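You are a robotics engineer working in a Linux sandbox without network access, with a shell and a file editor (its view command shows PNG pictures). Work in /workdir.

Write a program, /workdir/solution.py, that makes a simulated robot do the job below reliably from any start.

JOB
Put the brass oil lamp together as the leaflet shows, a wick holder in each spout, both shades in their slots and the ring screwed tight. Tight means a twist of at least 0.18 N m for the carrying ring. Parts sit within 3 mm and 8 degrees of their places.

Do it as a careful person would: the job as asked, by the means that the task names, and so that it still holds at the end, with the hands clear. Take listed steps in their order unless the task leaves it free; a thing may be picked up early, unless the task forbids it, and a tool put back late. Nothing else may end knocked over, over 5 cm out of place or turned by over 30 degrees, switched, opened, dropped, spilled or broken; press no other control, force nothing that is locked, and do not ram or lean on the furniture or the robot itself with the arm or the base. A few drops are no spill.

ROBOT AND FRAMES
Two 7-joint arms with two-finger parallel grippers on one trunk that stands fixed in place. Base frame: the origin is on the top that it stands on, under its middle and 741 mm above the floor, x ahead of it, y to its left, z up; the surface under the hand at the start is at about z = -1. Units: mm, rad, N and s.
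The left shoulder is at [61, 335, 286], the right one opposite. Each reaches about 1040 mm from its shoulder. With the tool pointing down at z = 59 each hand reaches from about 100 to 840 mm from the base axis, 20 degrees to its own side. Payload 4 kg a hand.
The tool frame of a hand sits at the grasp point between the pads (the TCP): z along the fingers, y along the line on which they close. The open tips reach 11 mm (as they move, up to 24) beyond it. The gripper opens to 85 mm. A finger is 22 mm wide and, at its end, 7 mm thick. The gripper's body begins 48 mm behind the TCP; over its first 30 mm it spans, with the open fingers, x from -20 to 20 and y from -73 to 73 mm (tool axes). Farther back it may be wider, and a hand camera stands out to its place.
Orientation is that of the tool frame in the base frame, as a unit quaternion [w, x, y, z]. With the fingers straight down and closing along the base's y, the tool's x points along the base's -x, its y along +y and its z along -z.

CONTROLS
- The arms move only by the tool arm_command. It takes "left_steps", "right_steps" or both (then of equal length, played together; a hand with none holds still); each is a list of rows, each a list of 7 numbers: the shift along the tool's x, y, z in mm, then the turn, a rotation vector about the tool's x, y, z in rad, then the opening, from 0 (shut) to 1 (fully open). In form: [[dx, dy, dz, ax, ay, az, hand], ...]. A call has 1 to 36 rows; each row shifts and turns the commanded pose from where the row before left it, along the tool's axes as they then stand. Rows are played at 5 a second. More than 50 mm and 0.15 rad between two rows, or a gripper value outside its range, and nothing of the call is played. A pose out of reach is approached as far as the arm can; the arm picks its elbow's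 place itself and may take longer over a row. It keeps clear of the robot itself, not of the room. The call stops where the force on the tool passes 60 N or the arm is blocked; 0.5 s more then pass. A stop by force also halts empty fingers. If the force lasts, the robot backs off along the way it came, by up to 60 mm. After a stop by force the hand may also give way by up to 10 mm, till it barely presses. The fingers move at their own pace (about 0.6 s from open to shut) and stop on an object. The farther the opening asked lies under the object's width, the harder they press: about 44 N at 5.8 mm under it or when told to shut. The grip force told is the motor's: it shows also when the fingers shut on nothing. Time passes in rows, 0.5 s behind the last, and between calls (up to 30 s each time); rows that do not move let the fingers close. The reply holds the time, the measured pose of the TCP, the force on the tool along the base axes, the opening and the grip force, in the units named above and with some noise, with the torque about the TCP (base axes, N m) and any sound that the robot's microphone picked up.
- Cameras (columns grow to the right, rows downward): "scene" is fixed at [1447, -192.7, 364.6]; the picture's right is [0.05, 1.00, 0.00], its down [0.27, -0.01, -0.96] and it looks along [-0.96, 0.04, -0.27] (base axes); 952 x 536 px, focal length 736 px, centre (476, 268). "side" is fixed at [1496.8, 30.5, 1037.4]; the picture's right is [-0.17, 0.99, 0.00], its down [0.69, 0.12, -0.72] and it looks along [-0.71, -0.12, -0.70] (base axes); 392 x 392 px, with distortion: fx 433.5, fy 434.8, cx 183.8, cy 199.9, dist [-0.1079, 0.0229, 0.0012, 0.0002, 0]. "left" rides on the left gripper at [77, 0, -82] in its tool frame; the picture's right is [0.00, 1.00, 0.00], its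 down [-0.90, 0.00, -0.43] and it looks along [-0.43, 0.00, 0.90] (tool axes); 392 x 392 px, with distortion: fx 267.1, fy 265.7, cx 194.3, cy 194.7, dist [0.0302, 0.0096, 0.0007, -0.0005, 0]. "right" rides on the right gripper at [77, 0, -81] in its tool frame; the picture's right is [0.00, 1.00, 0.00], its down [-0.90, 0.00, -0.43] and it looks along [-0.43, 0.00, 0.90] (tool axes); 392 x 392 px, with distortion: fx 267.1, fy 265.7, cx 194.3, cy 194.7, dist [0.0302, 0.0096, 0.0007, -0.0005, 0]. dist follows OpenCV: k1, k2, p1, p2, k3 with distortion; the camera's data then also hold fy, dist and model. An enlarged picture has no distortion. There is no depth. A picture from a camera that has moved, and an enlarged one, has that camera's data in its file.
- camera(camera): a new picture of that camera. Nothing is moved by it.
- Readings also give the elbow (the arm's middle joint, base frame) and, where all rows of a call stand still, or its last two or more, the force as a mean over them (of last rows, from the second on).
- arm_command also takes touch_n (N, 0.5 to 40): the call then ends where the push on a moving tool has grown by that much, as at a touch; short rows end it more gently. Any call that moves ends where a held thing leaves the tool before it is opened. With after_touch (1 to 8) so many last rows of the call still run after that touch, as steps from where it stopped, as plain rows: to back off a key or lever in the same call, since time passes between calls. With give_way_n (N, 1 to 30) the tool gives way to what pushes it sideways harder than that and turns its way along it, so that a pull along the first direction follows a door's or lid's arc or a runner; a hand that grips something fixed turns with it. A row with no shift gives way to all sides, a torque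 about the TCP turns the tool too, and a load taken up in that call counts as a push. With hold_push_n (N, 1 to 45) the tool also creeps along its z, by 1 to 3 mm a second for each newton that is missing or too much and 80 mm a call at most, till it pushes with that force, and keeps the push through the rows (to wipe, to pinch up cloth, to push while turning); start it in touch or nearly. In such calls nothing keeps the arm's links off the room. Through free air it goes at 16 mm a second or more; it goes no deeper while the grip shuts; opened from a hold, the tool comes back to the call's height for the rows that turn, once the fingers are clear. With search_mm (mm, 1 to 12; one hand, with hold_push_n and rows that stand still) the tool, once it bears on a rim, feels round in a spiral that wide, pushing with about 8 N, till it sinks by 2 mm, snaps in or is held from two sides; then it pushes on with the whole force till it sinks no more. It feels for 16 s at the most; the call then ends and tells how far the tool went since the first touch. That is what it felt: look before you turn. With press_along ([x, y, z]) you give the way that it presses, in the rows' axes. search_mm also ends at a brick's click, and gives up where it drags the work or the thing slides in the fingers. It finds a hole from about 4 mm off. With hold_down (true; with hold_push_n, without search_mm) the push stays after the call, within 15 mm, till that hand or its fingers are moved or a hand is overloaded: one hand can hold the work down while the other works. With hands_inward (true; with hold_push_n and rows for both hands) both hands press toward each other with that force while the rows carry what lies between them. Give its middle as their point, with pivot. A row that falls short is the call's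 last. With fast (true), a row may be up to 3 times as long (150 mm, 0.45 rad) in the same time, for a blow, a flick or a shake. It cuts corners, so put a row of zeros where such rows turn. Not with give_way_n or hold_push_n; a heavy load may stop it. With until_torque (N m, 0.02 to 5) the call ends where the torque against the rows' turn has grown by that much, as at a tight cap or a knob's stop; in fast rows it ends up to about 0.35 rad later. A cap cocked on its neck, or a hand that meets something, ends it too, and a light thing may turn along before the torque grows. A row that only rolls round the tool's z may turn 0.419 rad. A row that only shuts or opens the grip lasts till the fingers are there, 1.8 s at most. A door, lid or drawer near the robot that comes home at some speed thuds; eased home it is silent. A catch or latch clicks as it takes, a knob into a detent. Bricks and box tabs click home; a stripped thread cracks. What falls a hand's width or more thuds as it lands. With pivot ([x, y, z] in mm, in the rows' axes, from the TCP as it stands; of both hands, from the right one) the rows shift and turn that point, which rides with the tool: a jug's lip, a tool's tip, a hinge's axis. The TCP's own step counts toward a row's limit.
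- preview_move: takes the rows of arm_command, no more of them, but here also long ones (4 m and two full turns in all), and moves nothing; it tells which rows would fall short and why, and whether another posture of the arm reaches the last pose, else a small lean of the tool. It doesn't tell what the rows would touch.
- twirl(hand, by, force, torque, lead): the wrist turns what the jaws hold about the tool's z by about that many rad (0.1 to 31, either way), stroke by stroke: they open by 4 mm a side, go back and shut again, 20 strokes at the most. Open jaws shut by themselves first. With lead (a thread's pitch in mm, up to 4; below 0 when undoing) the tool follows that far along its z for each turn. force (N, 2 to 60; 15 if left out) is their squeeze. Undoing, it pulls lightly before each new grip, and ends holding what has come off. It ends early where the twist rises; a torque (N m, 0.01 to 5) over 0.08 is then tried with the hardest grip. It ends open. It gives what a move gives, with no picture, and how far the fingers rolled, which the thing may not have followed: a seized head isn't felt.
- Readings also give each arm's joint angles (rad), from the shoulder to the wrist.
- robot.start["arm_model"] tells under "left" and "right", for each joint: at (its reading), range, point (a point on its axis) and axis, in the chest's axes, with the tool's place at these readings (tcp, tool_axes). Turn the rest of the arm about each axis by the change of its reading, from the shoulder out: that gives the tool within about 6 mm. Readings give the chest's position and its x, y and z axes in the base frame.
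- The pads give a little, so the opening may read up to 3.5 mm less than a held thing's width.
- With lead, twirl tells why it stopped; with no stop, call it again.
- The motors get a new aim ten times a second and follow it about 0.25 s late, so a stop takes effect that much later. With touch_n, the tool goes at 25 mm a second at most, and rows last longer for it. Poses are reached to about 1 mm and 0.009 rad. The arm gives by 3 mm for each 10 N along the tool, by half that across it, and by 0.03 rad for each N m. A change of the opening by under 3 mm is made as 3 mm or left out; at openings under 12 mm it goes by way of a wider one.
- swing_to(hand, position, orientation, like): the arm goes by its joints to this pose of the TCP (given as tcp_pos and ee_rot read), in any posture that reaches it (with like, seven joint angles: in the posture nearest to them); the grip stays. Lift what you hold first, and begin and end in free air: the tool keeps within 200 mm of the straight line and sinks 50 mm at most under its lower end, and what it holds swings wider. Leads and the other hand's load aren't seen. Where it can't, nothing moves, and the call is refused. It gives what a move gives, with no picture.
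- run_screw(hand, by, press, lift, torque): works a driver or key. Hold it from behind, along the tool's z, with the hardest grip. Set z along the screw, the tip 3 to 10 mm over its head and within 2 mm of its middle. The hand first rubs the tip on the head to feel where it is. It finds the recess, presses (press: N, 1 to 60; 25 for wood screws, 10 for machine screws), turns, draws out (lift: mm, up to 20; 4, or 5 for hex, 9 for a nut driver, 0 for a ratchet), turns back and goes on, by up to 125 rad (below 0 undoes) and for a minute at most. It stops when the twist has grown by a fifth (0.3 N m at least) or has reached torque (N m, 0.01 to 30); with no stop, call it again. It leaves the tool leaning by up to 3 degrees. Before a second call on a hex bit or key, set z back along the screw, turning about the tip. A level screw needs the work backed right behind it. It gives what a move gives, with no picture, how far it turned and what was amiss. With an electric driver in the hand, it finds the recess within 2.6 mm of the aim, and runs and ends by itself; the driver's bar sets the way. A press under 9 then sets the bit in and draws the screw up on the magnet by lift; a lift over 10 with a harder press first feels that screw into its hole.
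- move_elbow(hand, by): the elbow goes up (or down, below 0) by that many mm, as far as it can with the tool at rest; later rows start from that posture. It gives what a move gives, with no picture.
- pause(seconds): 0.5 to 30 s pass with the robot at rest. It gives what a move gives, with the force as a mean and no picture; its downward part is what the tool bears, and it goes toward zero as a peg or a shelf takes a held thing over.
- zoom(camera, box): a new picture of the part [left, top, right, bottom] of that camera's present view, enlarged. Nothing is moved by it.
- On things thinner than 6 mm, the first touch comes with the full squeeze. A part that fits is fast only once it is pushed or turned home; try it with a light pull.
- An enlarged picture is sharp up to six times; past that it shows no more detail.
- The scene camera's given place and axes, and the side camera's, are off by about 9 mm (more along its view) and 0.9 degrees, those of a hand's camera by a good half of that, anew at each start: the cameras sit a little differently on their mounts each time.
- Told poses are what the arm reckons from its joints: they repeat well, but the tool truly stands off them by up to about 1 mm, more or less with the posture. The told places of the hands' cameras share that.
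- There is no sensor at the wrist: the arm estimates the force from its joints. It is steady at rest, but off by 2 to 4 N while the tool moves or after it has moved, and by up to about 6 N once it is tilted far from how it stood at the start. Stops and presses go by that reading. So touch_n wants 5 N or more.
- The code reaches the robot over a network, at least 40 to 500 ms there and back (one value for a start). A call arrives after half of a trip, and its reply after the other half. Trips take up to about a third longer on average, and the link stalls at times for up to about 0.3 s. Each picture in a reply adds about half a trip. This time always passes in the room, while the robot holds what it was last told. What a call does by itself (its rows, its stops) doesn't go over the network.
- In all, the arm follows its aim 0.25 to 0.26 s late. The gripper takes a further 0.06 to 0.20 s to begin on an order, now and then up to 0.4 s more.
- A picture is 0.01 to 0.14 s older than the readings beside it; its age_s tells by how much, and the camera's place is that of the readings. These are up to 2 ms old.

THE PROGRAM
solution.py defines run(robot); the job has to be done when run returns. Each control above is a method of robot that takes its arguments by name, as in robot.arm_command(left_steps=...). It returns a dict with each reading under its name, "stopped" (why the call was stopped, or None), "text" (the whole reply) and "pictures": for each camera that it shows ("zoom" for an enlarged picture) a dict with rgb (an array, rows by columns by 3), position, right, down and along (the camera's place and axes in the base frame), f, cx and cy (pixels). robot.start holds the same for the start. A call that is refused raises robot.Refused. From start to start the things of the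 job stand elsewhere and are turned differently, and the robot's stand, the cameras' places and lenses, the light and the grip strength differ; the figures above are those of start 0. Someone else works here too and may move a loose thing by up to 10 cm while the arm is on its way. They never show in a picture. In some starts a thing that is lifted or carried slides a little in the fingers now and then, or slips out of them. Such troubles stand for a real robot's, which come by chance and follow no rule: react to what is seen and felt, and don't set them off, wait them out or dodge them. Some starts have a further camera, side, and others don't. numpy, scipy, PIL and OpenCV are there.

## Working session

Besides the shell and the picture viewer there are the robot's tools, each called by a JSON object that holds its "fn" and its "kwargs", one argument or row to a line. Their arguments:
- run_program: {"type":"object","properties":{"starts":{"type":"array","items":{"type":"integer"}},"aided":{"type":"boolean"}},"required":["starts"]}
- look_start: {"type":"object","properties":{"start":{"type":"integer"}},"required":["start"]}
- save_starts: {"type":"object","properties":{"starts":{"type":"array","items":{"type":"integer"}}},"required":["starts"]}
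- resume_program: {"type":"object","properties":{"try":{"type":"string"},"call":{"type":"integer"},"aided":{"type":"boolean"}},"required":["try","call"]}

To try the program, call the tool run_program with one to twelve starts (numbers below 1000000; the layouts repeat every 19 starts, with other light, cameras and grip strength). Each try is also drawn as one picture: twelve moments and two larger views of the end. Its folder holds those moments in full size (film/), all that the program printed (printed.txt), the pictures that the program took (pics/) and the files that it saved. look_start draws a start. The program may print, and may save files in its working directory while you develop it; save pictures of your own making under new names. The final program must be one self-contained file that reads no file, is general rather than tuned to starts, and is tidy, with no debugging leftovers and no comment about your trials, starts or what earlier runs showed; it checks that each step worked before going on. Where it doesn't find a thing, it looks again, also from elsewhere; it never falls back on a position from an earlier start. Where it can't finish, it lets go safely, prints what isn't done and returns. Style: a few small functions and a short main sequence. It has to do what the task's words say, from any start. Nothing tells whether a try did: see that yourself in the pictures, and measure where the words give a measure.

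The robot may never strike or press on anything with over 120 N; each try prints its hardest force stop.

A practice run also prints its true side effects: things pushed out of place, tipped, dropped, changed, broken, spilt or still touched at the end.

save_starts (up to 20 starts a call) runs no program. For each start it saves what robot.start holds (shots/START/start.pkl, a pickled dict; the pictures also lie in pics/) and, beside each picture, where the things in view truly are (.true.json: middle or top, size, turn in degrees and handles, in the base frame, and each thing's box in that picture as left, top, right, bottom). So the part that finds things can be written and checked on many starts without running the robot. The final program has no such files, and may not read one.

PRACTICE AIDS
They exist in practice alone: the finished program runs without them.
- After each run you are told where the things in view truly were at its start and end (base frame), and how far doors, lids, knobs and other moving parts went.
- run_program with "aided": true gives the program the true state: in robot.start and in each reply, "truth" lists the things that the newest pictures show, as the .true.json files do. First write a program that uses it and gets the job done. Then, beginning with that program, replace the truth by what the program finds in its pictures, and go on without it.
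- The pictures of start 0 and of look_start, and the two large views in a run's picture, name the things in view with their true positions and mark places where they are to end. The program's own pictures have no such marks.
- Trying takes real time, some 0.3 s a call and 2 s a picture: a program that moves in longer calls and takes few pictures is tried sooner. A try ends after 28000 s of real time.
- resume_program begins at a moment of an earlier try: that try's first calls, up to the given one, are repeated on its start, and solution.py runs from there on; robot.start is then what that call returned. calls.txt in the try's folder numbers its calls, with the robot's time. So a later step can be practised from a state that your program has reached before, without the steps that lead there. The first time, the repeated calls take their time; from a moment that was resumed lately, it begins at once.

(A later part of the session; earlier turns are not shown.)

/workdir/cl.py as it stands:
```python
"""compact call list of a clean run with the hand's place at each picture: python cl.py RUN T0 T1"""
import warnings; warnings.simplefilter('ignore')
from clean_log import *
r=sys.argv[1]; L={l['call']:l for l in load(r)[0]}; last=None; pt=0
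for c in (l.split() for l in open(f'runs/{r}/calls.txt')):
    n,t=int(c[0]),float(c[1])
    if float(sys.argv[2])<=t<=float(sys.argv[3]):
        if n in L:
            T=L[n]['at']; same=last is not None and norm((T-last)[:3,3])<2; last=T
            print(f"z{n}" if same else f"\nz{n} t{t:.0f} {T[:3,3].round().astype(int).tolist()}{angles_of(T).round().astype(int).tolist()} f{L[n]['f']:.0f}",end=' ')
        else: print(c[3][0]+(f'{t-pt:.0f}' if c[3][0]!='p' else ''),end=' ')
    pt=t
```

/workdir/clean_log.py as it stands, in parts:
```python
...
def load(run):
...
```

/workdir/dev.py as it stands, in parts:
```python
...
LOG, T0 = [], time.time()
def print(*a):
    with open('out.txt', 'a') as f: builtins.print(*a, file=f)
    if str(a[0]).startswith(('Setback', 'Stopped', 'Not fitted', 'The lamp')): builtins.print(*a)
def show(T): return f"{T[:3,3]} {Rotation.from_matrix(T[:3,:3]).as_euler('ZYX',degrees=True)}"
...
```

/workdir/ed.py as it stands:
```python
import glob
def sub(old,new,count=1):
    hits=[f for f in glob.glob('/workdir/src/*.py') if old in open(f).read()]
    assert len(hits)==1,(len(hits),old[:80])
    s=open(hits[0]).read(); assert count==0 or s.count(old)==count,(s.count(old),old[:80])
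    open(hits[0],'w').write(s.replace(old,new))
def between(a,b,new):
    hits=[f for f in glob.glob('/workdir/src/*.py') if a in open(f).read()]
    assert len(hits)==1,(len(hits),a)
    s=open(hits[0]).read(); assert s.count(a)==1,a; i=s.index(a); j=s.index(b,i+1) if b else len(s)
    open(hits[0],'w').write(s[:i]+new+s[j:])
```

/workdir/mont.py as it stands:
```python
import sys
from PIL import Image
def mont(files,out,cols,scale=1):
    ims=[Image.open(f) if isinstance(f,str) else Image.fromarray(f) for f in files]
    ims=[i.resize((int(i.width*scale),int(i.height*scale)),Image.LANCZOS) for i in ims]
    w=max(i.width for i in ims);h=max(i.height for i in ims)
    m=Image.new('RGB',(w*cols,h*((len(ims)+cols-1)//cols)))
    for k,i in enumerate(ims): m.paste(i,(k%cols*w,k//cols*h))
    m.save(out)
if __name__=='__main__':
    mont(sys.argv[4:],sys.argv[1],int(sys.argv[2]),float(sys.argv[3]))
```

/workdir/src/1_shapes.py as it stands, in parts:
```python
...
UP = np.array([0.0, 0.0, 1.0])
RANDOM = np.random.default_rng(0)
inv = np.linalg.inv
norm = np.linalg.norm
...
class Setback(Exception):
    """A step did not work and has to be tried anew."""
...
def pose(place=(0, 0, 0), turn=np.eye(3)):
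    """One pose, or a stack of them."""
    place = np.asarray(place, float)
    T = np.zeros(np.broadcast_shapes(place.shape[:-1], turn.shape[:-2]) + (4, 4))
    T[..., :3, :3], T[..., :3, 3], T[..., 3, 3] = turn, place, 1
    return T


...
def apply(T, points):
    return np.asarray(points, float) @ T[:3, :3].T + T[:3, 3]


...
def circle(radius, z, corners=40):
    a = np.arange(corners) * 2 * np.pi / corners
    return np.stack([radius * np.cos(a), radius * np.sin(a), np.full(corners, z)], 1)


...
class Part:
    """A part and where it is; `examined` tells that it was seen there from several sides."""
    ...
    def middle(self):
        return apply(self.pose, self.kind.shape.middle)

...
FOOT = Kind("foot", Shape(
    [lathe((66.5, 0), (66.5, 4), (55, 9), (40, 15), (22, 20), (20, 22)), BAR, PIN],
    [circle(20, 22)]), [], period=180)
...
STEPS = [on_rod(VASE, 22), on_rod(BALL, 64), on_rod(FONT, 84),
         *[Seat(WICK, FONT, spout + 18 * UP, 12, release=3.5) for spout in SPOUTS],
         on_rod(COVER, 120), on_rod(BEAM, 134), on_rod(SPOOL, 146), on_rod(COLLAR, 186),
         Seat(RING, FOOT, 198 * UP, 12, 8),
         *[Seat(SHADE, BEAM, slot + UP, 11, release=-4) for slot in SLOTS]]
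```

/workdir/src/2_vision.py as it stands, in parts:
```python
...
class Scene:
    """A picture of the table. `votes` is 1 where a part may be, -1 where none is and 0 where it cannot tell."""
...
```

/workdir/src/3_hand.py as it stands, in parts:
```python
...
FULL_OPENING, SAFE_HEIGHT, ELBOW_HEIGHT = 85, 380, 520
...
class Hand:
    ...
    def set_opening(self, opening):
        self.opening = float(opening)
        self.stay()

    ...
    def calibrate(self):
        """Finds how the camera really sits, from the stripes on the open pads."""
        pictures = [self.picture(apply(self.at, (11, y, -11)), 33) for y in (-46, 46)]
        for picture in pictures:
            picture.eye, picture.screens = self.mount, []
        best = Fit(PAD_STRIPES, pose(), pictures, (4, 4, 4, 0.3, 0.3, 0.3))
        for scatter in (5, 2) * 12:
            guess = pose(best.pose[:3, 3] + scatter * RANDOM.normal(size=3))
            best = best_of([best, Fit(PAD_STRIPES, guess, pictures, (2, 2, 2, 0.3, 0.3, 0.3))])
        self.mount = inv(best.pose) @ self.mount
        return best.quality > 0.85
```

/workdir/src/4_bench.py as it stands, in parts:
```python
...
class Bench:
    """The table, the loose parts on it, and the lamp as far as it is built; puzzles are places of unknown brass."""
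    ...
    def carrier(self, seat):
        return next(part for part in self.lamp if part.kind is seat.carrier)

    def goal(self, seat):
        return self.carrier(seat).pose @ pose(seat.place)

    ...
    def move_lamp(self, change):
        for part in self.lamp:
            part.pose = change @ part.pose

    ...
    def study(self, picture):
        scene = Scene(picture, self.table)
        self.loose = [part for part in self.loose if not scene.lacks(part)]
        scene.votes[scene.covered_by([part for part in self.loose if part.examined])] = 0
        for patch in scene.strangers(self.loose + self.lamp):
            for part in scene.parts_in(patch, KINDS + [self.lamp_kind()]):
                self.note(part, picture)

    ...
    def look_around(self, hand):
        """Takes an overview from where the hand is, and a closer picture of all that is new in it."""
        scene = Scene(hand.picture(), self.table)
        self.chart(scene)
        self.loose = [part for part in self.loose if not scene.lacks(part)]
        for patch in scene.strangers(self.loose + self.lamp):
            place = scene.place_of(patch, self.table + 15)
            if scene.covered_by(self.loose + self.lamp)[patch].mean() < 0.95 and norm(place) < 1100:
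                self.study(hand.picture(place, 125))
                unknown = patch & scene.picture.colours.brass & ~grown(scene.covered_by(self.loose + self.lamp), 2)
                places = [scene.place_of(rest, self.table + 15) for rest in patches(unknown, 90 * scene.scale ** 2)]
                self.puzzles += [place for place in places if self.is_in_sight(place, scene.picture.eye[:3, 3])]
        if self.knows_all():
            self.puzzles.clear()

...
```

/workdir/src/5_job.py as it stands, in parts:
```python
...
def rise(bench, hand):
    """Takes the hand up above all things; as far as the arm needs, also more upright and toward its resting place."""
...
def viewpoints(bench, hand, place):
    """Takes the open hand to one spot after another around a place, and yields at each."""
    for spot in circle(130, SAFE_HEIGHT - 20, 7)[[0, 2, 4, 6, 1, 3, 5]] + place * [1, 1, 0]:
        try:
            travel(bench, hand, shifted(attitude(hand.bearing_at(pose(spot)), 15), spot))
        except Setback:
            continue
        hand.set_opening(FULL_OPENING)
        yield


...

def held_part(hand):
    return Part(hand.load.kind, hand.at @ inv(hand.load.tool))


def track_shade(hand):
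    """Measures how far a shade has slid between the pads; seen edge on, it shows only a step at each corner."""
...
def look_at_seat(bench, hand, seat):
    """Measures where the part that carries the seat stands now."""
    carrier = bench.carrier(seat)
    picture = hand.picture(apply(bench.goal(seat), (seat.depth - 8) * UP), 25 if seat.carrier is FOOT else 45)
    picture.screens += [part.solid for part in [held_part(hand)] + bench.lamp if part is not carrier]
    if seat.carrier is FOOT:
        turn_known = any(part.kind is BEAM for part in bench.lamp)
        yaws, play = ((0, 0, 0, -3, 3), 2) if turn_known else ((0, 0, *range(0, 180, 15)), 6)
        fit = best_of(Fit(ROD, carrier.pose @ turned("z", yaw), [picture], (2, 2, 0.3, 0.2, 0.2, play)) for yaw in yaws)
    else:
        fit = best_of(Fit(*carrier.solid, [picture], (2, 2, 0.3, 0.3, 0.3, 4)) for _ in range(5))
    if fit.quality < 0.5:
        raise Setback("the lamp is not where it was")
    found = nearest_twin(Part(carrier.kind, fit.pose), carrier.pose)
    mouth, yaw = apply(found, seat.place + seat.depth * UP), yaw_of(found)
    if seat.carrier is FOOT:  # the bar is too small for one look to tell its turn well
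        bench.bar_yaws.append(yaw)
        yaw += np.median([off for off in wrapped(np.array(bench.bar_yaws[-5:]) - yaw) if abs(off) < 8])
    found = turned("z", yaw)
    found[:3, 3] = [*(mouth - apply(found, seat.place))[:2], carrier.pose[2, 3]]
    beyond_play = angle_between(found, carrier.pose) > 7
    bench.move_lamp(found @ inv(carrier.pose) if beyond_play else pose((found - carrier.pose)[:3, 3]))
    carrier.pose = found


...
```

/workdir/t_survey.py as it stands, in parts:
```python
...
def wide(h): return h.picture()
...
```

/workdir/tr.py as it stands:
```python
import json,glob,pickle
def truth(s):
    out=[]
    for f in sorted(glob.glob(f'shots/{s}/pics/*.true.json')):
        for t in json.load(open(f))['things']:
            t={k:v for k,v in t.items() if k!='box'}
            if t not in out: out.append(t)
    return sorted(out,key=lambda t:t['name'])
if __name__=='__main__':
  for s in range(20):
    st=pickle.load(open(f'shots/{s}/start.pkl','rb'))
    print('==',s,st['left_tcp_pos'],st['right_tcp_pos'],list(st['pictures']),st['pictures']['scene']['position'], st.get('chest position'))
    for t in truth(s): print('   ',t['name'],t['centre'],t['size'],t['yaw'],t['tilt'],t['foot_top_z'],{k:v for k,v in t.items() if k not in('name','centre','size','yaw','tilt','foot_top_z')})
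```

View /tmp/f.png

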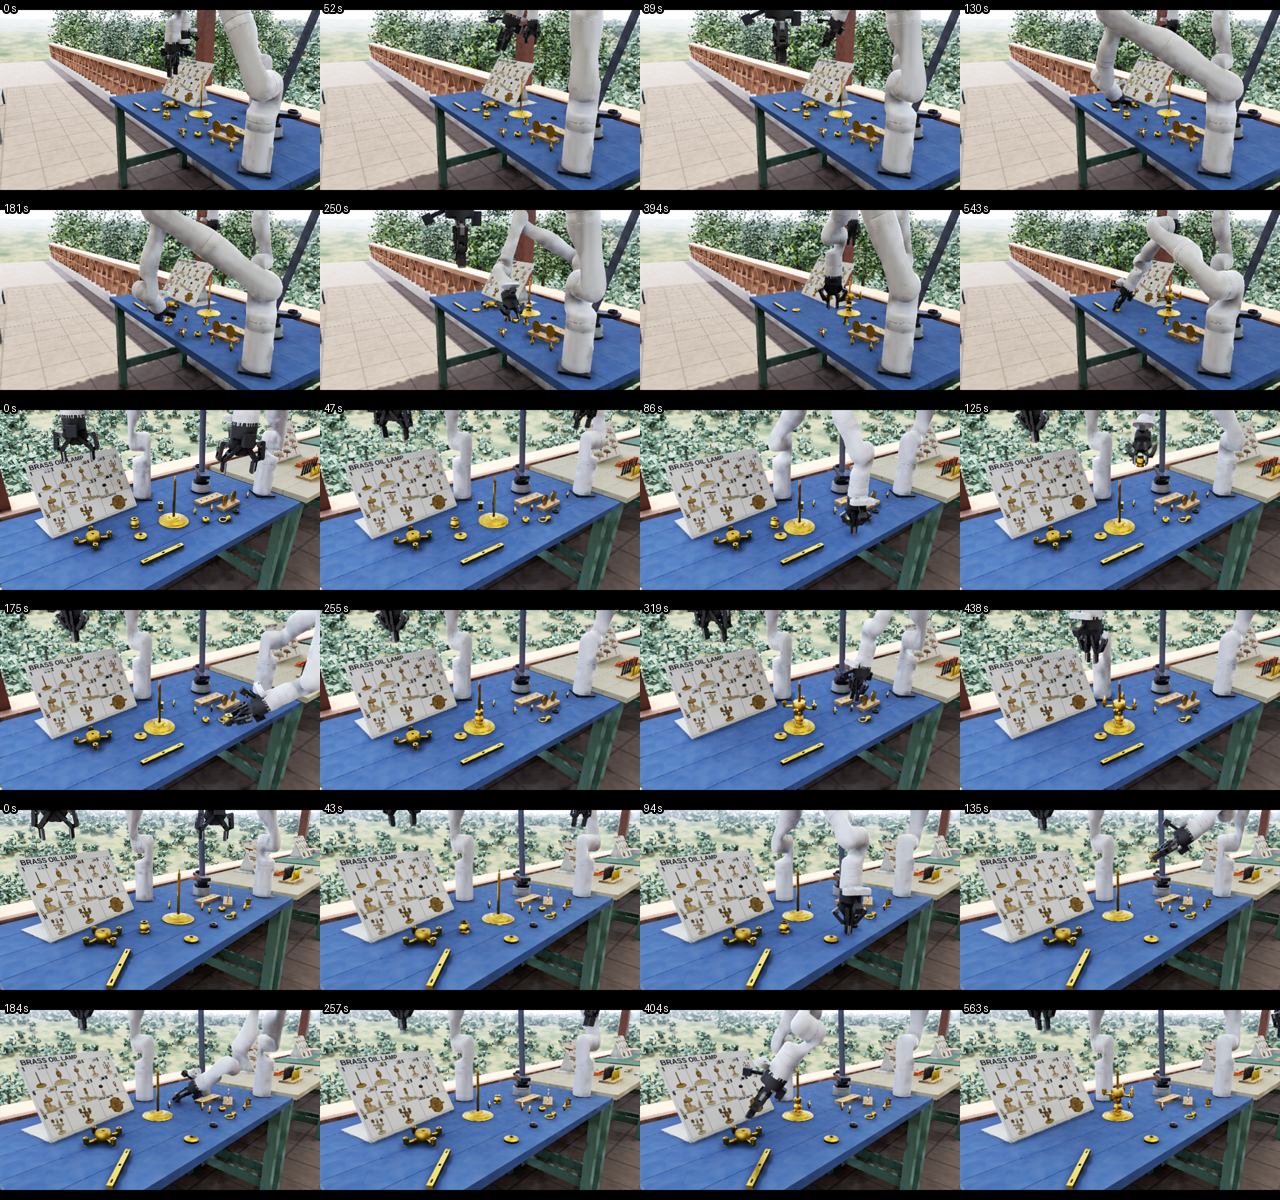

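```bash
cd /workdir && for r in runs/01[2-9]_* runs/02[0-6]_* runs/03*_*; do n=$(cat $r/printed.txt 2>/dev/null | grep -c "lamp is not where"); [ "$n" != 0 ] && echo -n "$(basename $r):$n:$( [ -f $r/out.txt ] && awk '/^== /{k=$2} /^Setback: the lamp is not/{printf k","}' $r/out.txt)  "; done; echo; ls -d runs/01[2-9]_* runs/02[0-6]_* runs/03*_* | wc -l; python cl.py 032_start75 0 100 | cut -c1-60; python cl.py 032_start71 45 135 | cut -c1-70
```

```text
013_start11:1:vase,  020_start2:1:vase,  020_start9:1:vase,  021_start14:1:vase,  032_start68:1:  032_start71:1:  032_start75:3:  
129
p a1 s7 
z4 t8 [380, 560, 380][30, 0] f552 z5 p a1 s8 
z9 t20 [378, -561, 381][-30, 0] f558 z10 p a4 
z13 t27 [400, 100, 379][0, 20] f271 z14 z15 z16 z17 z18 z19 
z23 t43 [210, 191, 380][35, -5] f271 z24 z25 z26 z27 z28 s5 
z32 t50 [328, -551, 381][-40, 15] f271 z33 z34 z35 z36 z37 z
z47 t68 [648, -332, 380][0, 25] f271 z48 p a3 
z51 t73 [449, -151, 382][0, 25] f271 p a3 
z54 t77 [208, -191, 383][0, -5] f271 z55 z56 z57 z58 a2 p p 

z30 t46 [210, 190, 381][35, -5] f911 z31 s5 p a1 
z35 t54 [328, -551, 381][-40, 15] f271 z36 z37 z38 z39 z40 z41 p a3 
z44 t64 [647, -332, 382][0, 25] f271 z45 p a3 
z48 t69 [450, -151, 381][0, 25] f271 z49 z50 p a2 
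z53 t73 [209, -190, 382][0, -5] f271 z54 z55 a3 p p a2 p a2 p a1 a4 p 
z86 t108 [329, -332, 69][-45, 55] f511 p a2 p a3 a2 a2 p p a2 p a2 
z98 t123 [268, -169, 253][-13, 55] f633 z99 p p a3 p a3 m1 p a2 
```

```bash
cd /workdir && python - <<'E'
import sys; sys.path.insert(0,'/workdir')
from ed import *
sub('''def held_part(hand):
    return Part(hand.load.kind, hand.at @ inv(hand.load.tool))


''','')
sub('''        self.mount = inv(best.pose) @ self.mount
        return best.quality > 0.85
''','''        self.mount = inv(best.pose) @ self.mount
        return best.quality > 0.85


def held_part(hand):
    return Part(hand.load.kind, hand.at @ inv(hand.load.tool))


def picture_past_load(hand, point=None, radius=0):
    picture = hand.picture(point, radius)
    if hand.load:
        picture.screens.append(held_part(hand).solid)
    return picture
''')
sub('''        scene = Scene(hand.picture(), self.table)
''','''        scene = Scene(picture_past_load(hand), self.table)
''')
sub('''self.study(hand.picture(place, 125))''','''self.study(picture_past_load(hand, place, 125))''')
sub('''    carrier = bench.carrier(seat)
    picture = hand.picture(apply(bench.goal(seat), (seat.depth - 8) * UP), 25 if seat.carrier is FOOT else 45)
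    picture.screens += [part.solid for part in [held_part(hand)] + bench.lamp if part is not carrier]
''','''    carrier, radius = bench.carrier(seat), 25 if seat.carrier is FOOT else 45
    picture = picture_past_load(hand, apply(bench.goal(seat), (seat.depth - 8) * UP), radius)
    picture.screens += [part.solid for part in bench.lamp if part is not carrier]
''')
sub('''    if fit.quality < 0.5:
        raise Setback("the lamp is not where it was")
''','''    if fit.quality < 0.5:
        bench.look_around(hand)
        raise Setback("the lamp is not where it was")
''')
E
cat > early.py <<'E'
_la = Bench.look_around
def la(self, hand):
    before = {id(p): p for p in self.loose}
    _la(self, hand)
    if hand.load: print('   LOOKED loaded: foot', show(self.foot.pose), 'new', [(p.kind.name, p.middle.round()) for p in self.loose if id(p) not in before], 'gone', [p.kind.name for p in before.values() if p not in self.loose], 'puzzles', len(self.puzzles), 'pic', len(LOG) - 1)
Bench.look_around = la
del STEPS[2:]
E
cat mk.sh; awk 'length>120' src/*.py; sh mk.sh early.py && timeout 560 python mock.py 1005 lamp:1 | tail -5; grep "LOOKED" /tmp/mock1005/out.txt
```

```text
cat src/*.py dev.py "$@" > solution.py && python -c "import solution"
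Setback: the lamp is not where it was.
The lamp is put together.
   LOOKED loaded: foot [310.41 -25.59  -1.36] [-2.85 -0.    0.  ] new [] gone [] puzzles 0 pic 35
```

{"fn": "run_program", "kwargs": {
  "starts": [75,68,71,2,9,14],
  "aided": true
}}

```text
start 75: the program ran to its end; ended at 230 s after 178 calls; force stops 0; side effects: none; picture: runs/033_start75/film.png
truly, at the start (base frame, mm): lamp foot middle [378.0, -207.0, 104.0], turned 107.0 degrees; vase turning middle [496.0, -354.0, 20.0], turned 163.0 degrees; ball turning middle [302.0, 9.0, 9.0], turned -153.0 degrees; oil font middle [549.0, -494.0, 17.0], turned 81.0 degrees; wick holder middle [304.0, 116.0, 18.0], turned -46.0 degrees; wick holder middle [328.0, -57.0, 18.0], turned -111.0 degrees; wick holder middle [236.0, -223.0, 18.0], turned -74.0 degrees; wick holder middle [281.0, -77.0, 18.0], turned -113.0 degrees; font cover middle [583.0, -201.0, 6.0], turned -90.0 degrees; shade arm middle [727.0, -432.0, 5.0], turned 167.0 degrees; lamp shade middle [221.0, 67.0, 39.0], turned 158.0 degrees; spool turning middle [249.0, 159.0, 19.0], turned 7.0 degrees; wooden collar middle [473.0, -86.0, 5.0], turned -144.0 degrees; carrying ring middle [390.0, 14.0, 7.0], turned 30.0 degrees; oil lamp leaflet middle [331.0, -597.0, 132.0], turned 139.0 degrees; shade block middle [188.0, 81.0, 7.0], turned 158.0 degrees
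truly, at the end (base frame, mm): lamp foot middle [377.0, -206.0, 104.0], turned 107.0 degrees; vase turning middle [377.0, -205.0, 42.0], turned 170.0 degrees; ball turning middle [377.0, -207.0, 73.0], turned -120.0 degrees; oil font middle [549.0, -494.0, 17.0], turned 81.0 degrees; wick holder middle [304.0, 116.0, 18.0], turned -46.0 degrees; wick holder middle [328.0, -57.0, 18.0], turned -111.0 degrees; wick holder middle [236.0, -223.0, 18.0], turned -74.0 degrees; wick holder middle [281.0, -77.0, 18.0], turned -113.0 degrees; font cover middle [583.0, -201.0, 6.0], turned -90.0 degrees; shade arm middle [727.0, -432.0, 5.0], turned 167.0 degrees; lamp shade middle [221.0, 67.0, 39.0], turned 158.0 degrees; lamp shade middle [155.0, 95.0, 39.0], turned 158.0 degrees; spool turning middle [249.0, 159.0, 19.0], turned 7.0 degrees; wooden collar middle [473.0, -86.0, 5.0], turned -144.0 degrees; carrying ring middle [390.0, 14.0, 7.0], turned 30.0 degrees; oil lamp leaflet middle [331.0, -597.0, 132.0], turned 139.0 degrees
Setback: the vase is no longer there.
The lamp is put together.

start 68: the program ran to its end; ended at 280 s after 199 calls; force stops 0; side effects: none; picture: runs/033_start68/film.png
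truly, at the start (base frame, mm): lamp foot middle [360.0, -185.0, 95.0], turned -44.0 degrees; vase turning middle [521.0, -54.0, 11.0], turned -6.0 degrees; ball turning middle [307.0, 127.0, 0.0], turned -48.0 degrees; oil font middle [568.0, -262.0, 8.0], turned 118.0 degrees; wick holder middle [152.0, 226.0, 9.0], turned 129.0 degrees; wick holder middle [409.0, -41.0, 9.0], turned 172.0 degrees; wick holder middle [232.0, 194.0, 9.0], turned 138.0 degrees; wick holder middle [365.0, 164.0, 9.0], turned 34.0 degrees; font cover middle [622.0, -156.0, -3.0], turned -131.0 degrees; shade arm middle [745.0, -184.0, -4.0], turned 139.0 degrees; lamp shade middle [229.0, 90.0, 30.0], turned 151.0 degrees; lamp shade middle [166.0, 125.0, 30.0], turned 151.0 degrees; spool turning middle [301.0, -39.0, 10.0], turned -33.0 degrees; wooden collar middle [172.0, -174.0, -4.0], turned 138.0 degrees; carrying ring middle [388.0, 97.0, -2.0], turned 2.0 degrees; oil lamp leaflet middle [523.0, -511.0, 123.0], turned 140.0 degrees
truly, at the end (base frame, mm): lamp foot middle [360.0, -185.0, 95.0], turned -44.0 degrees; vase turning middle [359.0, -185.0, 33.0], turned -23.0 degrees; ball turning middle [359.0, -185.0, 64.0], turned -18.0 degrees; oil font middle [568.0, -262.0, 8.0], turned 118.0 degrees; wick holder middle [152.0, 226.0, 9.0], turned 129.0 degrees; wick holder middle [409.0, -41.0, 9.0], turned 172.0 degrees; wick holder middle [232.0, 194.0, 9.0], turned 138.0 degrees; wick holder middle [365.0, 164.0, 9.0], turned 34.0 degrees; font cover middle [622.0, -156.0, -3.0], turned -131.0 degrees; shade arm middle [745.0, -184.0, -4.0], turned 139.0 degrees; lamp shade middle [229.0, 90.0, 30.0], turned 151.0 degrees; lamp shade middle [166.0, 125.0, 30.0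], turned 151.0 degrees; spool turning middle [301.0, -39.0, 10.0], turned -33.0 degrees; wooden collar middle [172.0, -174.0, -4.0], turned 138.0 degrees; carrying ring middle [388.0, 97.0, -2.0], turned 2.0 degrees; oil lamp leaflet middle [523.0, -511.0, 123.0], turned 140.0 degrees
Setback: the vase is no longer there.
The lamp is put together.

start 71: the program ran to its end; ended at 244 s after 196 calls; force stops 0; side effects: none; picture: runs/033_start71/film.png
truly, at the start (base frame, mm): lamp foot middle [326.0, -198.0, 98.0], turned 120.0 degrees; vase turning middle [366.0, -368.0, 14.0], turned 66.0 degrees; ball turning middle [344.0, -58.0, 3.0], turned -69.0 degrees; oil font middle [460.0, -525.0, 11.0], turned 62.0 degrees; wick holder middle [253.0, -6.0, 11.0], turned -124.0 degrees; wick holder middle [115.0, 227.0, 11.0], turned 77.0 degrees; wick holder middle [272.0, -91.0, 11.0], turned 5.0 degrees; wick holder middle [189.0, -179.0, 11.0], turned -88.0 degrees; font cover middle [445.0, -345.0, 0.0], turned -176.0 degrees; shade arm middle [562.0, -266.0, -1.0], turned 121.0 degrees; lamp shade middle [223.0, 65.0, 32.0], turned 128.0 degrees; lamp shade middle [179.0, 122.0, 32.0], turned 128.0 degrees; spool turning middle [221.0, -246.0, 13.0], turned 24.0 degrees; wooden collar middle [268.0, 106.0, -1.0], turned 23.0 degrees; carrying ring middle [342.0, 27.0, 1.0], turned 9.0 degrees; oil lamp leaflet middle [229.0, -583.0, 126.0], turned 129.0 degrees
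truly, at the end (base frame, mm): lamp foot middle [382.0, -253.0, 98.0], turned 119.0 degrees; vase turning middle [381.0, -253.0, 36.0], turned 10.0 degrees; ball turning middle [382.0, -254.0, 67.0], turned -43.0 degrees; oil font middle [460.0, -525.0, 11.0], turned 62.0 degrees; wick holder middle [253.0, -6.0, 11.0], turned -124.0 degrees; wick holder middle [115.0, 227.0, 11.0], turned 77.0 degrees; wick holder middle [272.0, -91.0, 11.0], turned 5.0 degrees; wick holder middle [189.0, -179.0, 11.0], turned -88.0 degrees; font cover middle [445.0, -345.0, 0.0], turned -176.0 degrees; shade arm middle [562.0, -266.0, -1.0], turned 121.0 degrees; lamp shade middle [223.0, 65.0, 32.0], turned 128.0 degrees; lamp shade middle [179.0, 122.0, 32.0], turned 128.0 degrees; spool turning middle [221.0, -246.0, 13.0], turned 24.0 degrees; wooden collar middle [268.0, 106.0, -1.0], turned 23.0 degrees; carrying ring middle [342.0, 27.0, 1.0], turned 9.0 degrees; oil lamp leaflet middle [229.0, -583.0, 126.0], turned 129.0 degrees
Setback: the lamp is not where it was.
The lamp is put together.

start 2: the program ran to its end; ended at 226 s after 145 calls; force stops 0; side effects: none; picture: runs/033_start2/film.png
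truly, at the start (base frame, mm): lamp foot middle [434.0, -124.0, 100.0], turned -150.0 degrees; vase turning middle [804.0, -241.0, 16.0], turned -95.0 degrees; ball turning middle [282.0, 196.0, 5.0], turned 18.0 degrees; oil font middle [637.0, -129.0, 13.0], turned -38.0 degrees; wick holder middle [557.0, 26.0, 14.0], turned 52.0 degrees; wick holder middle [271.0, 269.0, 14.0], turned 36.0 degrees; wick holder middle [352.0, 4.0, 14.0], turned -91.0 degrees; wick holder middle [259.0, -124.0, 14.0], turned -14.0 degrees; font cover middle [410.0, 120.0, 2.0], turned 151.0 degrees; shade arm middle [706.0, -35.0, 1.0], turned 158.0 degrees; lamp shade middle [301.0, 89.0, 35.0], turned 147.0 degrees; lamp shade middle [241.0, 129.0, 35.0], turned 147.0 degrees; spool turning middle [253.0, -186.0, 15.0], turned 145.0 degrees; wooden collar middle [184.0, 299.0, 1.0], turned 160.0 degrees; carrying ring middle [498.0, 82.0, 3.0], turned 176.0 degrees; oil lamp leaflet middle [644.0, -453.0, 128.0], turned 141.0 degrees
truly, at the end (base frame, mm): lamp foot middle [434.0, -124.0, 100.0], turned -150.0 degrees; vase turning middle [434.0, -124.0, 38.0], turned -103.0 degrees; ball turning middle [433.0, -124.0, 69.0], turned 49.0 degrees; oil font middle [637.0, -129.0, 13.0], turned -38.0 degrees; wick holder middle [557.0, 26.0, 14.0], turned 52.0 degrees; wick holder middle [271.0, 269.0, 14.0], turned 36.0 degrees; wick holder middle [352.0, 4.0, 14.0], turned -91.0 degrees; wick holder middle [259.0, -124.0, 14.0], turned -14.0 degrees; font cover middle [410.0, 120.0, 2.0], turned 151.0 degrees; shade arm middle [706.0, -35.0, 1.0], turned 158.0 degrees; lamp shade middle [301.0, 89.0, 35.0], turned 147.0 degrees; lamp shade middle [241.0, 129.0, 35.0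], turned 147.0 degrees; spool turning middle [253.0, -186.0, 15.0], turned 145.0 degrees; wooden collar middle [184.0, 299.0, 1.0], turned 160.0 degrees; carrying ring middle [498.0, 82.0, 3.0], turned 176.0 degrees; oil lamp leaflet middle [644.0, -453.0, 128.0], turned 141.0 degrees
The lamp is put together.

start 9: the program ran to its end; ended at 231 s after 137 calls; force stops 0; side effects: none; picture: runs/033_start9/film.png
truly, at the start (base frame, mm): lamp foot middle [243.0, -117.0, 95.0], turned 139.0 degrees; vase turning middle [450.0, -96.0, 11.0], turned -39.0 degrees; ball turning middle [520.0, -168.0, 0.0], turned 24.0 degrees; oil font middle [582.0, -323.0, 8.0], turned 73.0 degrees; wick holder middle [360.0, 154.0, 9.0], turned 107.0 degrees; wick holder middle [277.0, 39.0, 9.0], turned -74.0 degrees; wick holder middle [261.0, 199.0, 9.0], turned 9.0 degrees; wick holder middle [323.0, 128.0, 9.0], turned -72.0 degrees; font cover middle [597.0, -149.0, -3.0], turned 82.0 degrees; shade arm middle [710.0, -245.0, -4.0], turned 155.0 degrees; lamp shade middle [242.0, 109.0, 30.0], turned 132.0 degrees; lamp shade middle [194.0, 163.0, 30.0], turned 132.0 degrees; spool turning middle [383.0, 116.0, 10.0], turned -148.0 degrees; wooden collar middle [475.0, -1.0, -4.0], turned -27.0 degrees; carrying ring middle [185.0, 284.0, -2.0], turned -146.0 degrees; oil lamp leaflet middle [422.0, -533.0, 123.0], turned 131.0 degrees
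truly, at the end (base frame, mm): lamp foot middle [244.0, -116.0, 95.0], turned 139.0 degrees; vase turning middle [245.0, -116.0, 33.0], turned -54.0 degrees; ball turning middle [243.0, -117.0, 64.0], turned -17.0 degrees; oil font middle [582.0, -323.0, 8.0], turned 73.0 degrees; wick holder middle [360.0, 154.0, 9.0], turned 107.0 degrees; wick holder middle [277.0, 39.0, 9.0], turned -74.0 degrees; wick holder middle [261.0, 199.0, 9.0], turned 9.0 degrees; wick holder middle [323.0, 128.0, 9.0], turned -72.0 degrees; font cover middle [597.0, -149.0, -3.0], turned 82.0 degrees; shade arm middle [710.0, -245.0, -4.0], turned 155.0 degrees; lamp shade middle [242.0, 109.0, 30.0], turned 132.0 degrees; lamp shade middle [194.0, 163.0, 30.0], turned 132.0 degrees; spool turning middle [383.0, 116.0, 10.0], turned -148.0 degrees; wooden collar middle [475.0, -1.0, -4.0], turned -27.0 degrees; carrying ring middle [185.0, 284.0, -2.0], turned -146.0 degrees; oil lamp leaflet middle [422.0, -533.0, 123.0], turned 131.0 degrees
The lamp is put together.

start 14: the program ran to its end; ended at 220 s after 157 calls; force stops 0; side effects: none; picture: runs/033_start14/film.png
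truly, at the start (base frame, mm): lamp foot middle [326.0, -198.0, 103.0], turned 120.0 degrees; vase turning middle [366.0, -368.0, 19.0], turned 66.0 degrees; ball turning middle [344.0, -58.0, 8.0], turned -69.0 degrees; oil font middle [460.0, -525.0, 16.0], turned 62.0 degrees; wick holder middle [253.0, -6.0, 17.0], turned -124.0 degrees; wick holder middle [115.0, 227.0, 17.0], turned 77.0 degrees; wick holder middle [272.0, -91.0, 17.0], turned 5.0 degrees; wick holder middle [189.0, -179.0, 17.0], turned -88.0 degrees; font cover middle [445.0, -345.0, 5.0], turned -176.0 degrees; shade arm middle [562.0, -266.0, 4.0], turned 121.0 degrees; lamp shade middle [223.0, 65.0, 38.0], turned 128.0 degrees; lamp shade middle [179.0, 122.0, 38.0], turned 128.0 degrees; spool turning middle [221.0, -246.0, 18.0], turned 24.0 degrees; wooden collar middle [268.0, 106.0, 4.0], turned 23.0 degrees; carrying ring middle [342.0, 27.0, 6.0], turned 9.0 degrees; oil lamp leaflet middle [229.0, -583.0, 131.0], turned 129.0 degrees
truly, at the end (base frame, mm): lamp foot middle [329.0, -199.0, 103.0], turned 119.0 degrees; vase turning middle [329.0, -199.0, 41.0], turned 97.0 degrees; ball turning middle [329.0, -200.0, 72.0], turned -54.0 degrees; oil font middle [460.0, -525.0, 16.0], turned 62.0 degrees; wick holder middle [253.0, -6.0, 17.0], turned -124.0 degrees; wick holder middle [115.0, 227.0, 17.0], turned 77.0 degrees; wick holder middle [272.0, -91.0, 17.0], turned 5.0 degrees; wick holder middle [189.0, -179.0, 17.0], turned -88.0 degrees; font cover middle [445.0, -345.0, 5.0], turned -176.0 degrees; shade arm middle [562.0, -266.0, 4.0], turned 121.0 degrees; lamp shade middle [223.0, 65.0, 38.0], turned 128.0 degrees; lamp shade middle [179.0, 122.0, 38.0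], turned 128.0 degrees; spool turning middle [221.0, -246.0, 18.0], turned 24.0 degrees; wooden collar middle [268.0, 106.0, 4.0], turned 23.0 degrees; carrying ring middle [342.0, 27.0, 6.0], turned 9.0 degrees; oil lamp leaflet middle [229.0, -583.0, 131.0], turned 129.0 degrees
The lamp is put together.
```

```bash
cd /workdir; for r in runs/033_*; do echo $r; grep "LOOKED" $r/out.txt | cut -c1-220; done
```

```text
runs/033_start14
runs/033_start2
runs/033_start68
runs/033_start71
   LOOKED loaded: foot [ 328.14 -198.78   -7.32] [99.07  0.   -0.  ] new [('font cover', array([ 446., -346.,   -1.]))] gone ['font cover'] puzzles 1 pic 39
runs/033_start75
runs/033_start9
```

```bash
cd /workdir && cat off.py | head -50; python - <<'E'
import pickle,cv2,numpy as np
L=pickle.load(open('/workdir/runs/033_start71/log.pkl','rb'))
ims=[]
for n in range(33,42):
    print(n,L[n]['tag'],round(L[n]['f']),L[n]['t'],len(L[n]['fits']))
    im=cv2.resize(cv2.imdecode(L[n]['png'],1)[...,::-1],(256,256)); im=np.ascontiguousarray(im); cv2.putText(im,str(n),(2,12),0,.5,(0,255,0)); ims.append(im)
ims.append(ims[0]*0)
cv2.imwrite('/tmp/m.png',np.vstack([np.hstack(ims[:5]),np.hstack(ims[5:])]))
E
```

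```text
import os; os.environ['OPENBLAS_NUM_THREADS']='1'
import glob,json,pickle,time
for f in sorted(glob.glob('/workdir/src/*.py')): exec(compile(open(f).read(),f,'exec'))
from mont import mont
from PIL import Image
np.set_printoptions(precision=2,suppress=True,linewidth=200)
def eye(c): return pose(c['position'],Rotation.from_matrix(np.array([c[k] for k in('right','down','along')]).T).as_matrix())
def load(f):
    c=json.load(open(f.replace('.png','.json'))); c['rgb']=np.array(Image.open(f).convert('RGB')); return c
def draw(p,solids,s=1,crop=None):
    im=cv2.resize(p.rgb.astype(np.uint8),None,fx=s,fy=s,interpolation=cv2.INTER_CUBIC)
    for sh,T in solids:
        for u in p.project(outline(p,sh,T,p.screens)[0]): cv2.circle(im,tuple(np.round(((u+.5)*s-.5)*16).astype(int).tolist()),12,(255,0,0),-1,cv2.LINE_AA,4)
    if im.shape[1]>im.shape[0]:
        o=(im.shape[1]-im.shape[0])//2; im=im[:,o:o+im.shape[0]]
    return im
def show(T): return f"{T[:3,3]} {Rotation.from_matrix(T[:3,:3]).as_euler('ZYX',degrees=True)}"
def pics(run,*tags):
    out=[]
    for i,c in enumerate(pickle.load(open(glob.glob(f'/workdir/runs/{run}/log.pkl')[0],'rb'))):
        if tags and c['tag'] not in tags: continue
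        c['rgb']=cv2.imdecode(c['png'],1); p=Picture(c,c['eye'],[(fingers(c['w']),c['at'])]); p.c=c; p.n=i; out.append(p)
    return out
def calibrated(run):
    P=pics(run); fn=f'/tmp/cal_{run}.pkl'
    try: C=pickle.load(open(fn,'rb'))
    except Exception:
        C={}
        for side in('left','right'):
            ps=[Picture(p.c,inv(p.c['at'])@p.eye) for p in P if p.c['tag']=='padopen' and p.c['side']==side]
            f=Fit(PAD_STRIPES,np.eye(4),ps,(4,4,4,.3,.3,.3))
            for i in range(30):
                g=Fit(PAD_STRIPES,pose(f.pose[:3,3]+RANDOM.normal(size=3)*(4 if i%2 else 1)),ps,(2,2,2,.3,.3,.3))
                if g.quality>f.quality: f=g
            C[side]=f.pose; print(run,side,show(f.pose),f.quality)
        pickle.dump(C,open(fn,'wb'))
    for p in P: p.eye=p.c['at']@inv(C[p.c['side']])@inv(p.c['at'])@p.eye
    return P
def crop(p,solids,m,rad,n=400,sp=7):
    u=p.project(m); r=rad*p.scale_at(m); s=n/(2*r); o=u-r
    im=cv2.warpAffine(p.rgb.astype(np.uint8),np.array([[s,0,-o[0]*s],[0,s,-o[1]*s]]),(n,n),flags=cv2.INTER_CUBIC)
    for sh,T in solids:
        for q in p.project(outline(p,sh,T,p.screens,spacing=sp/s)[0]): cv2.circle(im,tuple(np.round((q-o)*s*16).astype(int).tolist()),13,(255,0,0),-1,cv2.LINE_AA,4)
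    cv2.putText(im,'%.1f'%(s*p.scale_at(m)),(2,14),0,.5,(255,255,255))
    return im
_LOG={}
def log_of(run):
    if run not in _LOG: _LOG.clear(); _LOG[run]=pickle.load(open(f'/workdir/runs/{run}/log.pkl','rb'))
    return _LOG[run]
def pic(run,n):
33 take 509 100.3 2
34 look_in_hand 635 113.3 9
35 picture_past_load 1510 113.3 14
36 picture_past_load 271 113.3 0
37 picture_past_load 638 113.3 11
38 picture_past_load 532 113.3 18
39 picture_past_load 533 113.3 8
40 look_in_hand 635 131.4 9
41 picture_past_load 271 143.5 0
```

View /tmp/m.png

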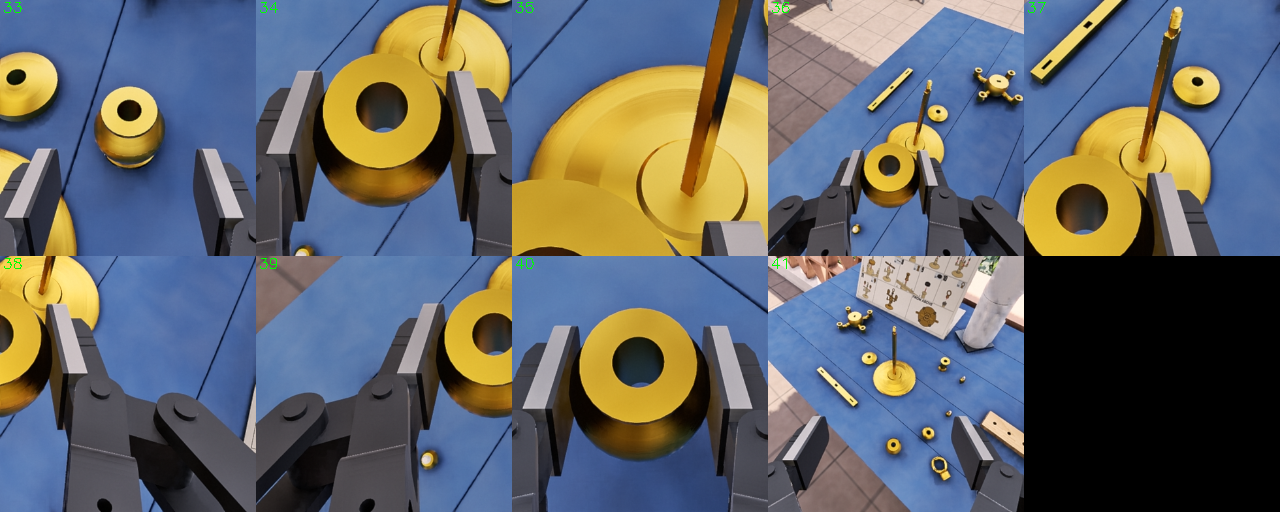

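```bash
cd /workdir && python - <<'E'
import sys; sys.path.insert(0,'/workdir')
from ed import *
sub('''    """Takes the open hand to one spot after another around a place, and yields at each."""''','''    """Takes the hand to one spot after another around a place, and yields at each; an empty hand opens wide."""''')
sub('''        hand.set_opening(FULL_OPENING)
        yield
''','''        if not hand.load:
            hand.set_opening(FULL_OPENING)
        yield


def find_lamp(bench, hand):
    """Looks for the lamp around the place where it was."""
    place = bench.foot.middle
    for _ in itertools.islice(viewpoints(bench, hand, place), 4):
        bench.look_around(hand)
        if norm(bench.foot.middle - place) > 1:
            break
''')
sub('''        bench.look_around(hand)
        raise Setback("the lamp is not where it was")
''','''        find_lamp(bench, hand)
        raise Setback("the lamp is not where it was")
''')
E
cat > early.py <<'E'
_la = Bench.look_around
def la(self, hand):
    before = {id(p): p for p in self.loose}
    _la(self, hand)
    if hand.load: print('   LOOKED loaded: foot', show(self.foot.pose), 'new', [(p.kind.name, p.middle.round()) for p in self.loose if id(p) not in before], 'gone', [p.kind.name for p in before.values() if p not in self.loose], 'puzzles', len(self.puzzles), 'pic', len(LOG) - 1)
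Bench.look_around = la
_ls, FAKED = look_at_seat, set()
def look_at_seat(bench, hand, seat):
    if STEPS.index(seat) in (0, 2, 4, 8, 11, 12) and seat not in FAKED:
        FAKED.add(seat); print('   LOOKED truth', seat.kind.name, show(bench.foot.pose))
        rise(bench, hand); bench.move_lamp(pose(circle(RANDOM.uniform(40, 95), 0)[RANDOM.integers(40)]))
        find_lamp(bench, hand); raise Setback('faked')
    _ls(bench, hand, seat)
E
awk 'length>120' src/*.py; sh mk.sh && timeout 560 python mock.py 1005 lamp:1 | tail -5; sh mk.sh early.py
```

```text
Setback: the lamp is not where it was.
The lamp is put together.
```

{"fn": "run_program", "kwargs": {
  "starts": [75,71,9],
  "aided": true
}}

```text
start 75: the program ran to its end; ended at 1366 s after 1242 calls; force stops 0; side effects: none; picture: runs/034_start75/film.png
truly, at the start (base frame, mm): lamp foot middle [378.0, -207.0, 104.0], turned 107.0 degrees; vase turning middle [496.0, -354.0, 20.0], turned 163.0 degrees; ball turning middle [302.0, 9.0, 9.0], turned -153.0 degrees; oil font middle [549.0, -494.0, 17.0], turned 81.0 degrees; wick holder middle [304.0, 116.0, 18.0], turned -46.0 degrees; wick holder middle [328.0, -57.0, 18.0], turned -111.0 degrees; wick holder middle [236.0, -223.0, 18.0], turned -74.0 degrees; wick holder middle [281.0, -77.0, 18.0], turned -113.0 degrees; font cover middle [583.0, -201.0, 6.0], turned -90.0 degrees; shade arm middle [727.0, -432.0, 5.0], turned 167.0 degrees; lamp shade middle [221.0, 67.0, 39.0], turned 158.0 degrees; spool turning middle [249.0, 159.0, 19.0], turned 7.0 degrees; wooden collar middle [473.0, -86.0, 5.0], turned -144.0 degrees; carrying ring middle [390.0, 14.0, 7.0], turned 30.0 degrees; oil lamp leaflet middle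 [331.0, -597.0, 132.0], turned 139.0 degrees; shade block middle [188.0, 81.0, 7.0], turned 158.0 degrees
truly, at the end (base frame, mm): lamp foot middle [378.0, -207.0, 104.0], turned 108.0 degrees; vase turning middle [377.0, -208.0, 42.0], turned 127.0 degrees; ball turning middle [378.0, -208.0, 73.0], turned -120.0 degrees; oil font middle [378.0, -207.0, 101.0], turned 113.0 degrees; wick holder middle [499.0, -409.0, 18.0], turned -105.0 degrees; wick holder middle [321.0, -185.0, 120.0], turned -120.0 degrees; wick holder middle [181.0, -190.0, 18.0], turned -28.0 degrees; wick holder middle [300.0, -50.0, 18.0], turned 144.0 degrees; font cover middle [583.0, -201.0, 6.0], turned -90.0 degrees; shade arm middle [727.0, -432.0, 5.0], turned 167.0 degrees; lamp shade middle [221.0, 67.0, 39.0], turned 158.0 degrees; spool turning middle [249.0, 159.0, 19.0], turned 7.0 degrees; wooden collar middle [473.0, -86.0, 5.0], turned -144.0 degrees; carrying ring middle [390.0, 14.0, 7.0], turned 30.0 degrees; oil lamp leaflet middle [331.0, -597.0, 132.0], turned 139.0 degrees
Setback: faked.
Setback: faked.
Setback: faked.
Setback: the left hand did not get through.
Setback: the left hand did not get through.
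Setback: the right hand did not get through.
Setback: the left hand did not get through.
Setback: the left hand did not get through.
Setback: the right hand did not get through.
Setback: the left hand did not get through.
Setback: the left hand did not get through.
Setback: the right hand did not get through.
Setback: the left hand did not get through.
Setback: the left hand did not get through.
Setback: the right hand did not get through.
Setback: the left hand did not get through.
Setback: the left hand did not get through.
Not fitted: wick holder, wick holder, wick holder, font cover, shade arm, spool, collar, carrying ring, shade, shade.

start 71: the program ran to its end; ended at 1328 s after 1353 calls; force stops 0; side effects: none; picture: runs/034_start71/film.png
truly, at the start (base frame, mm): lamp foot middle [326.0, -198.0, 98.0], turned 120.0 degrees; vase turning middle [366.0, -368.0, 14.0], turned 66.0 degrees; ball turning middle [344.0, -58.0, 3.0], turned -69.0 degrees; oil font middle [460.0, -525.0, 11.0], turned 62.0 degrees; wick holder middle [253.0, -6.0, 11.0], turned -124.0 degrees; wick holder middle [115.0, 227.0, 11.0], turned 77.0 degrees; wick holder middle [272.0, -91.0, 11.0], turned 5.0 degrees; wick holder middle [189.0, -179.0, 11.0], turned -88.0 degrees; font cover middle [445.0, -345.0, 0.0], turned -176.0 degrees; shade arm middle [562.0, -266.0, -1.0], turned 121.0 degrees; lamp shade middle [223.0, 65.0, 32.0], turned 128.0 degrees; lamp shade middle [179.0, 122.0, 32.0], turned 128.0 degrees; spool turning middle [221.0, -246.0, 13.0], turned 24.0 degrees; wooden collar middle [268.0, 106.0, -1.0], turned 23.0 degrees; carrying ring middle [342.0, 27.0, 1.0], turned 9.0 degrees; oil lamp leaflet middle [229.0, -583.0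, 126.0], turned 129.0 degrees
truly, at the end (base frame, mm): lamp foot middle [326.0, -199.0, 98.0], turned 120.0 degrees; vase turning middle [326.0, -200.0, 36.0], turned -4.0 degrees; ball turning middle [326.0, -200.0, 67.0], turned -82.0 degrees; oil font middle [327.0, -199.0, 95.0], turned 126.0 degrees; wick holder middle [266.0, -190.0, 113.0], turned -102.0 degrees; wick holder middle [519.0, -530.0, 11.0], turned 120.0 degrees; wick holder middle [420.0, -49.0, 11.0], turned 20.0 degrees; wick holder middle [161.0, -149.0, 11.0], turned -144.0 degrees; font cover middle [445.0, -345.0, 0.0], turned -176.0 degrees; shade arm middle [562.0, -266.0, -1.0], turned 121.0 degrees; lamp shade middle [223.0, 65.0, 32.0], turned 128.0 degrees; lamp shade middle [179.0, 122.0, 32.0], turned 128.0 degrees; spool turning middle [221.0, -246.0, 13.0], turned 24.0 degrees; wooden collar middle [268.0, 106.0, -1.0], turned 23.0 degrees; carrying ring middle [342.0, 27.0, 1.0], turned 9.0 degrees; oil lamp leaflet middle [229.0, -583.0, 126.0], turned 129.0 degrees
Setback: faked.
Setback: faked.
Setback: faked.
Setback: the left hand did not get through.
Setback: the left hand did not get through.
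Setback: the right hand did not get through.
Setback: the left hand did not get through.
Setback: the left hand did not get through.
Setback: the right hand did not get through.
Setback: the left hand did not get through.
Setback: the left hand did not get through.
Setback: the right hand did not get through.
Setback: the left hand did not get through.
Setback: the left hand did not get through.
Setback: the right hand did not get through.
Setback: the left hand did not get through.
Setback: the left hand did not get through.
Not fitted: wick holder, wick holder, wick holder, font cover, shade arm, spool, collar, carrying ring, shade, shade.

start 9: the program ran to its end; ended at 3550 s after 2156 calls; force stops 0; side effects: none; picture: runs/034_start9/film.png
truly, at the start (base frame, mm): lamp foot middle [243.0, -117.0, 95.0], turned 139.0 degrees; vase turning middle [450.0, -96.0, 11.0], turned -39.0 degrees; ball turning middle [520.0, -168.0, 0.0], turned 24.0 degrees; oil font middle [582.0, -323.0, 8.0], turned 73.0 degrees; wick holder middle [360.0, 154.0, 9.0], turned 107.0 degrees; wick holder middle [277.0, 39.0, 9.0], turned -74.0 degrees; wick holder middle [261.0, 199.0, 9.0], turned 9.0 degrees; wick holder middle [323.0, 128.0, 9.0], turned -72.0 degrees; font cover middle [597.0, -149.0, -3.0], turned 82.0 degrees; shade arm middle [710.0, -245.0, -4.0], turned 155.0 degrees; lamp shade middle [242.0, 109.0, 30.0], turned 132.0 degrees; lamp shade middle [194.0, 163.0, 30.0], turned 132.0 degrees; spool turning middle [383.0, 116.0, 10.0], turned -148.0 degrees; wooden collar middle [475.0, -1.0, -4.0], turned -27.0 degrees; carrying ring middle [185.0, 284.0, -2.0], turned -146.0 degrees; oil lamp leaflet middle [422.0, -533.0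, 123.0], turned 131.0 degrees
truly, at the end (base frame, mm): lamp foot middle [250.0, -112.0, 95.0], turned 136.0 degrees; vase turning middle [251.0, -112.0, 33.0], turned 90.0 degrees; ball turning middle [251.0, -112.0, 64.0], turned -10.0 degrees; oil font middle [251.0, -112.0, 92.0], turned -43.0 degrees; wick holder middle [249.0, -50.0, 110.0], turned 95.0 degrees; wick holder middle [312.0, -110.0, 110.0], turned -71.0 degrees; wick holder middle [189.0, -114.0, 110.0], turned -90.0 degrees; font cover middle [250.0, -113.0, 117.0], turned 98.0 degrees; shade arm middle [250.0, -112.0, 130.0], turned 134.0 degrees; lamp shade middle [201.0, -61.0, 159.0], turned 135.0 degrees; lamp shade middle [301.0, -163.0, 159.0], turned -45.0 degrees; spool turning middle [251.0, -112.0, 156.0], turned -149.0 degrees; wooden collar middle [251.0, -111.0, 182.0], turned -27.0 degrees; carrying ring middle [250.0, -112.0, 215.0], turned 68.0 degrees; oil lamp leaflet middle [422.0, -533.0, 123.0], turned 131.0 degrees
Setback: faked.
Setback: faked.
Setback: the font does not sit in its place.
Setback: faked.
Setback: faked.
Setback: faked.
Setback: faked.
The lamp is put together.
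```

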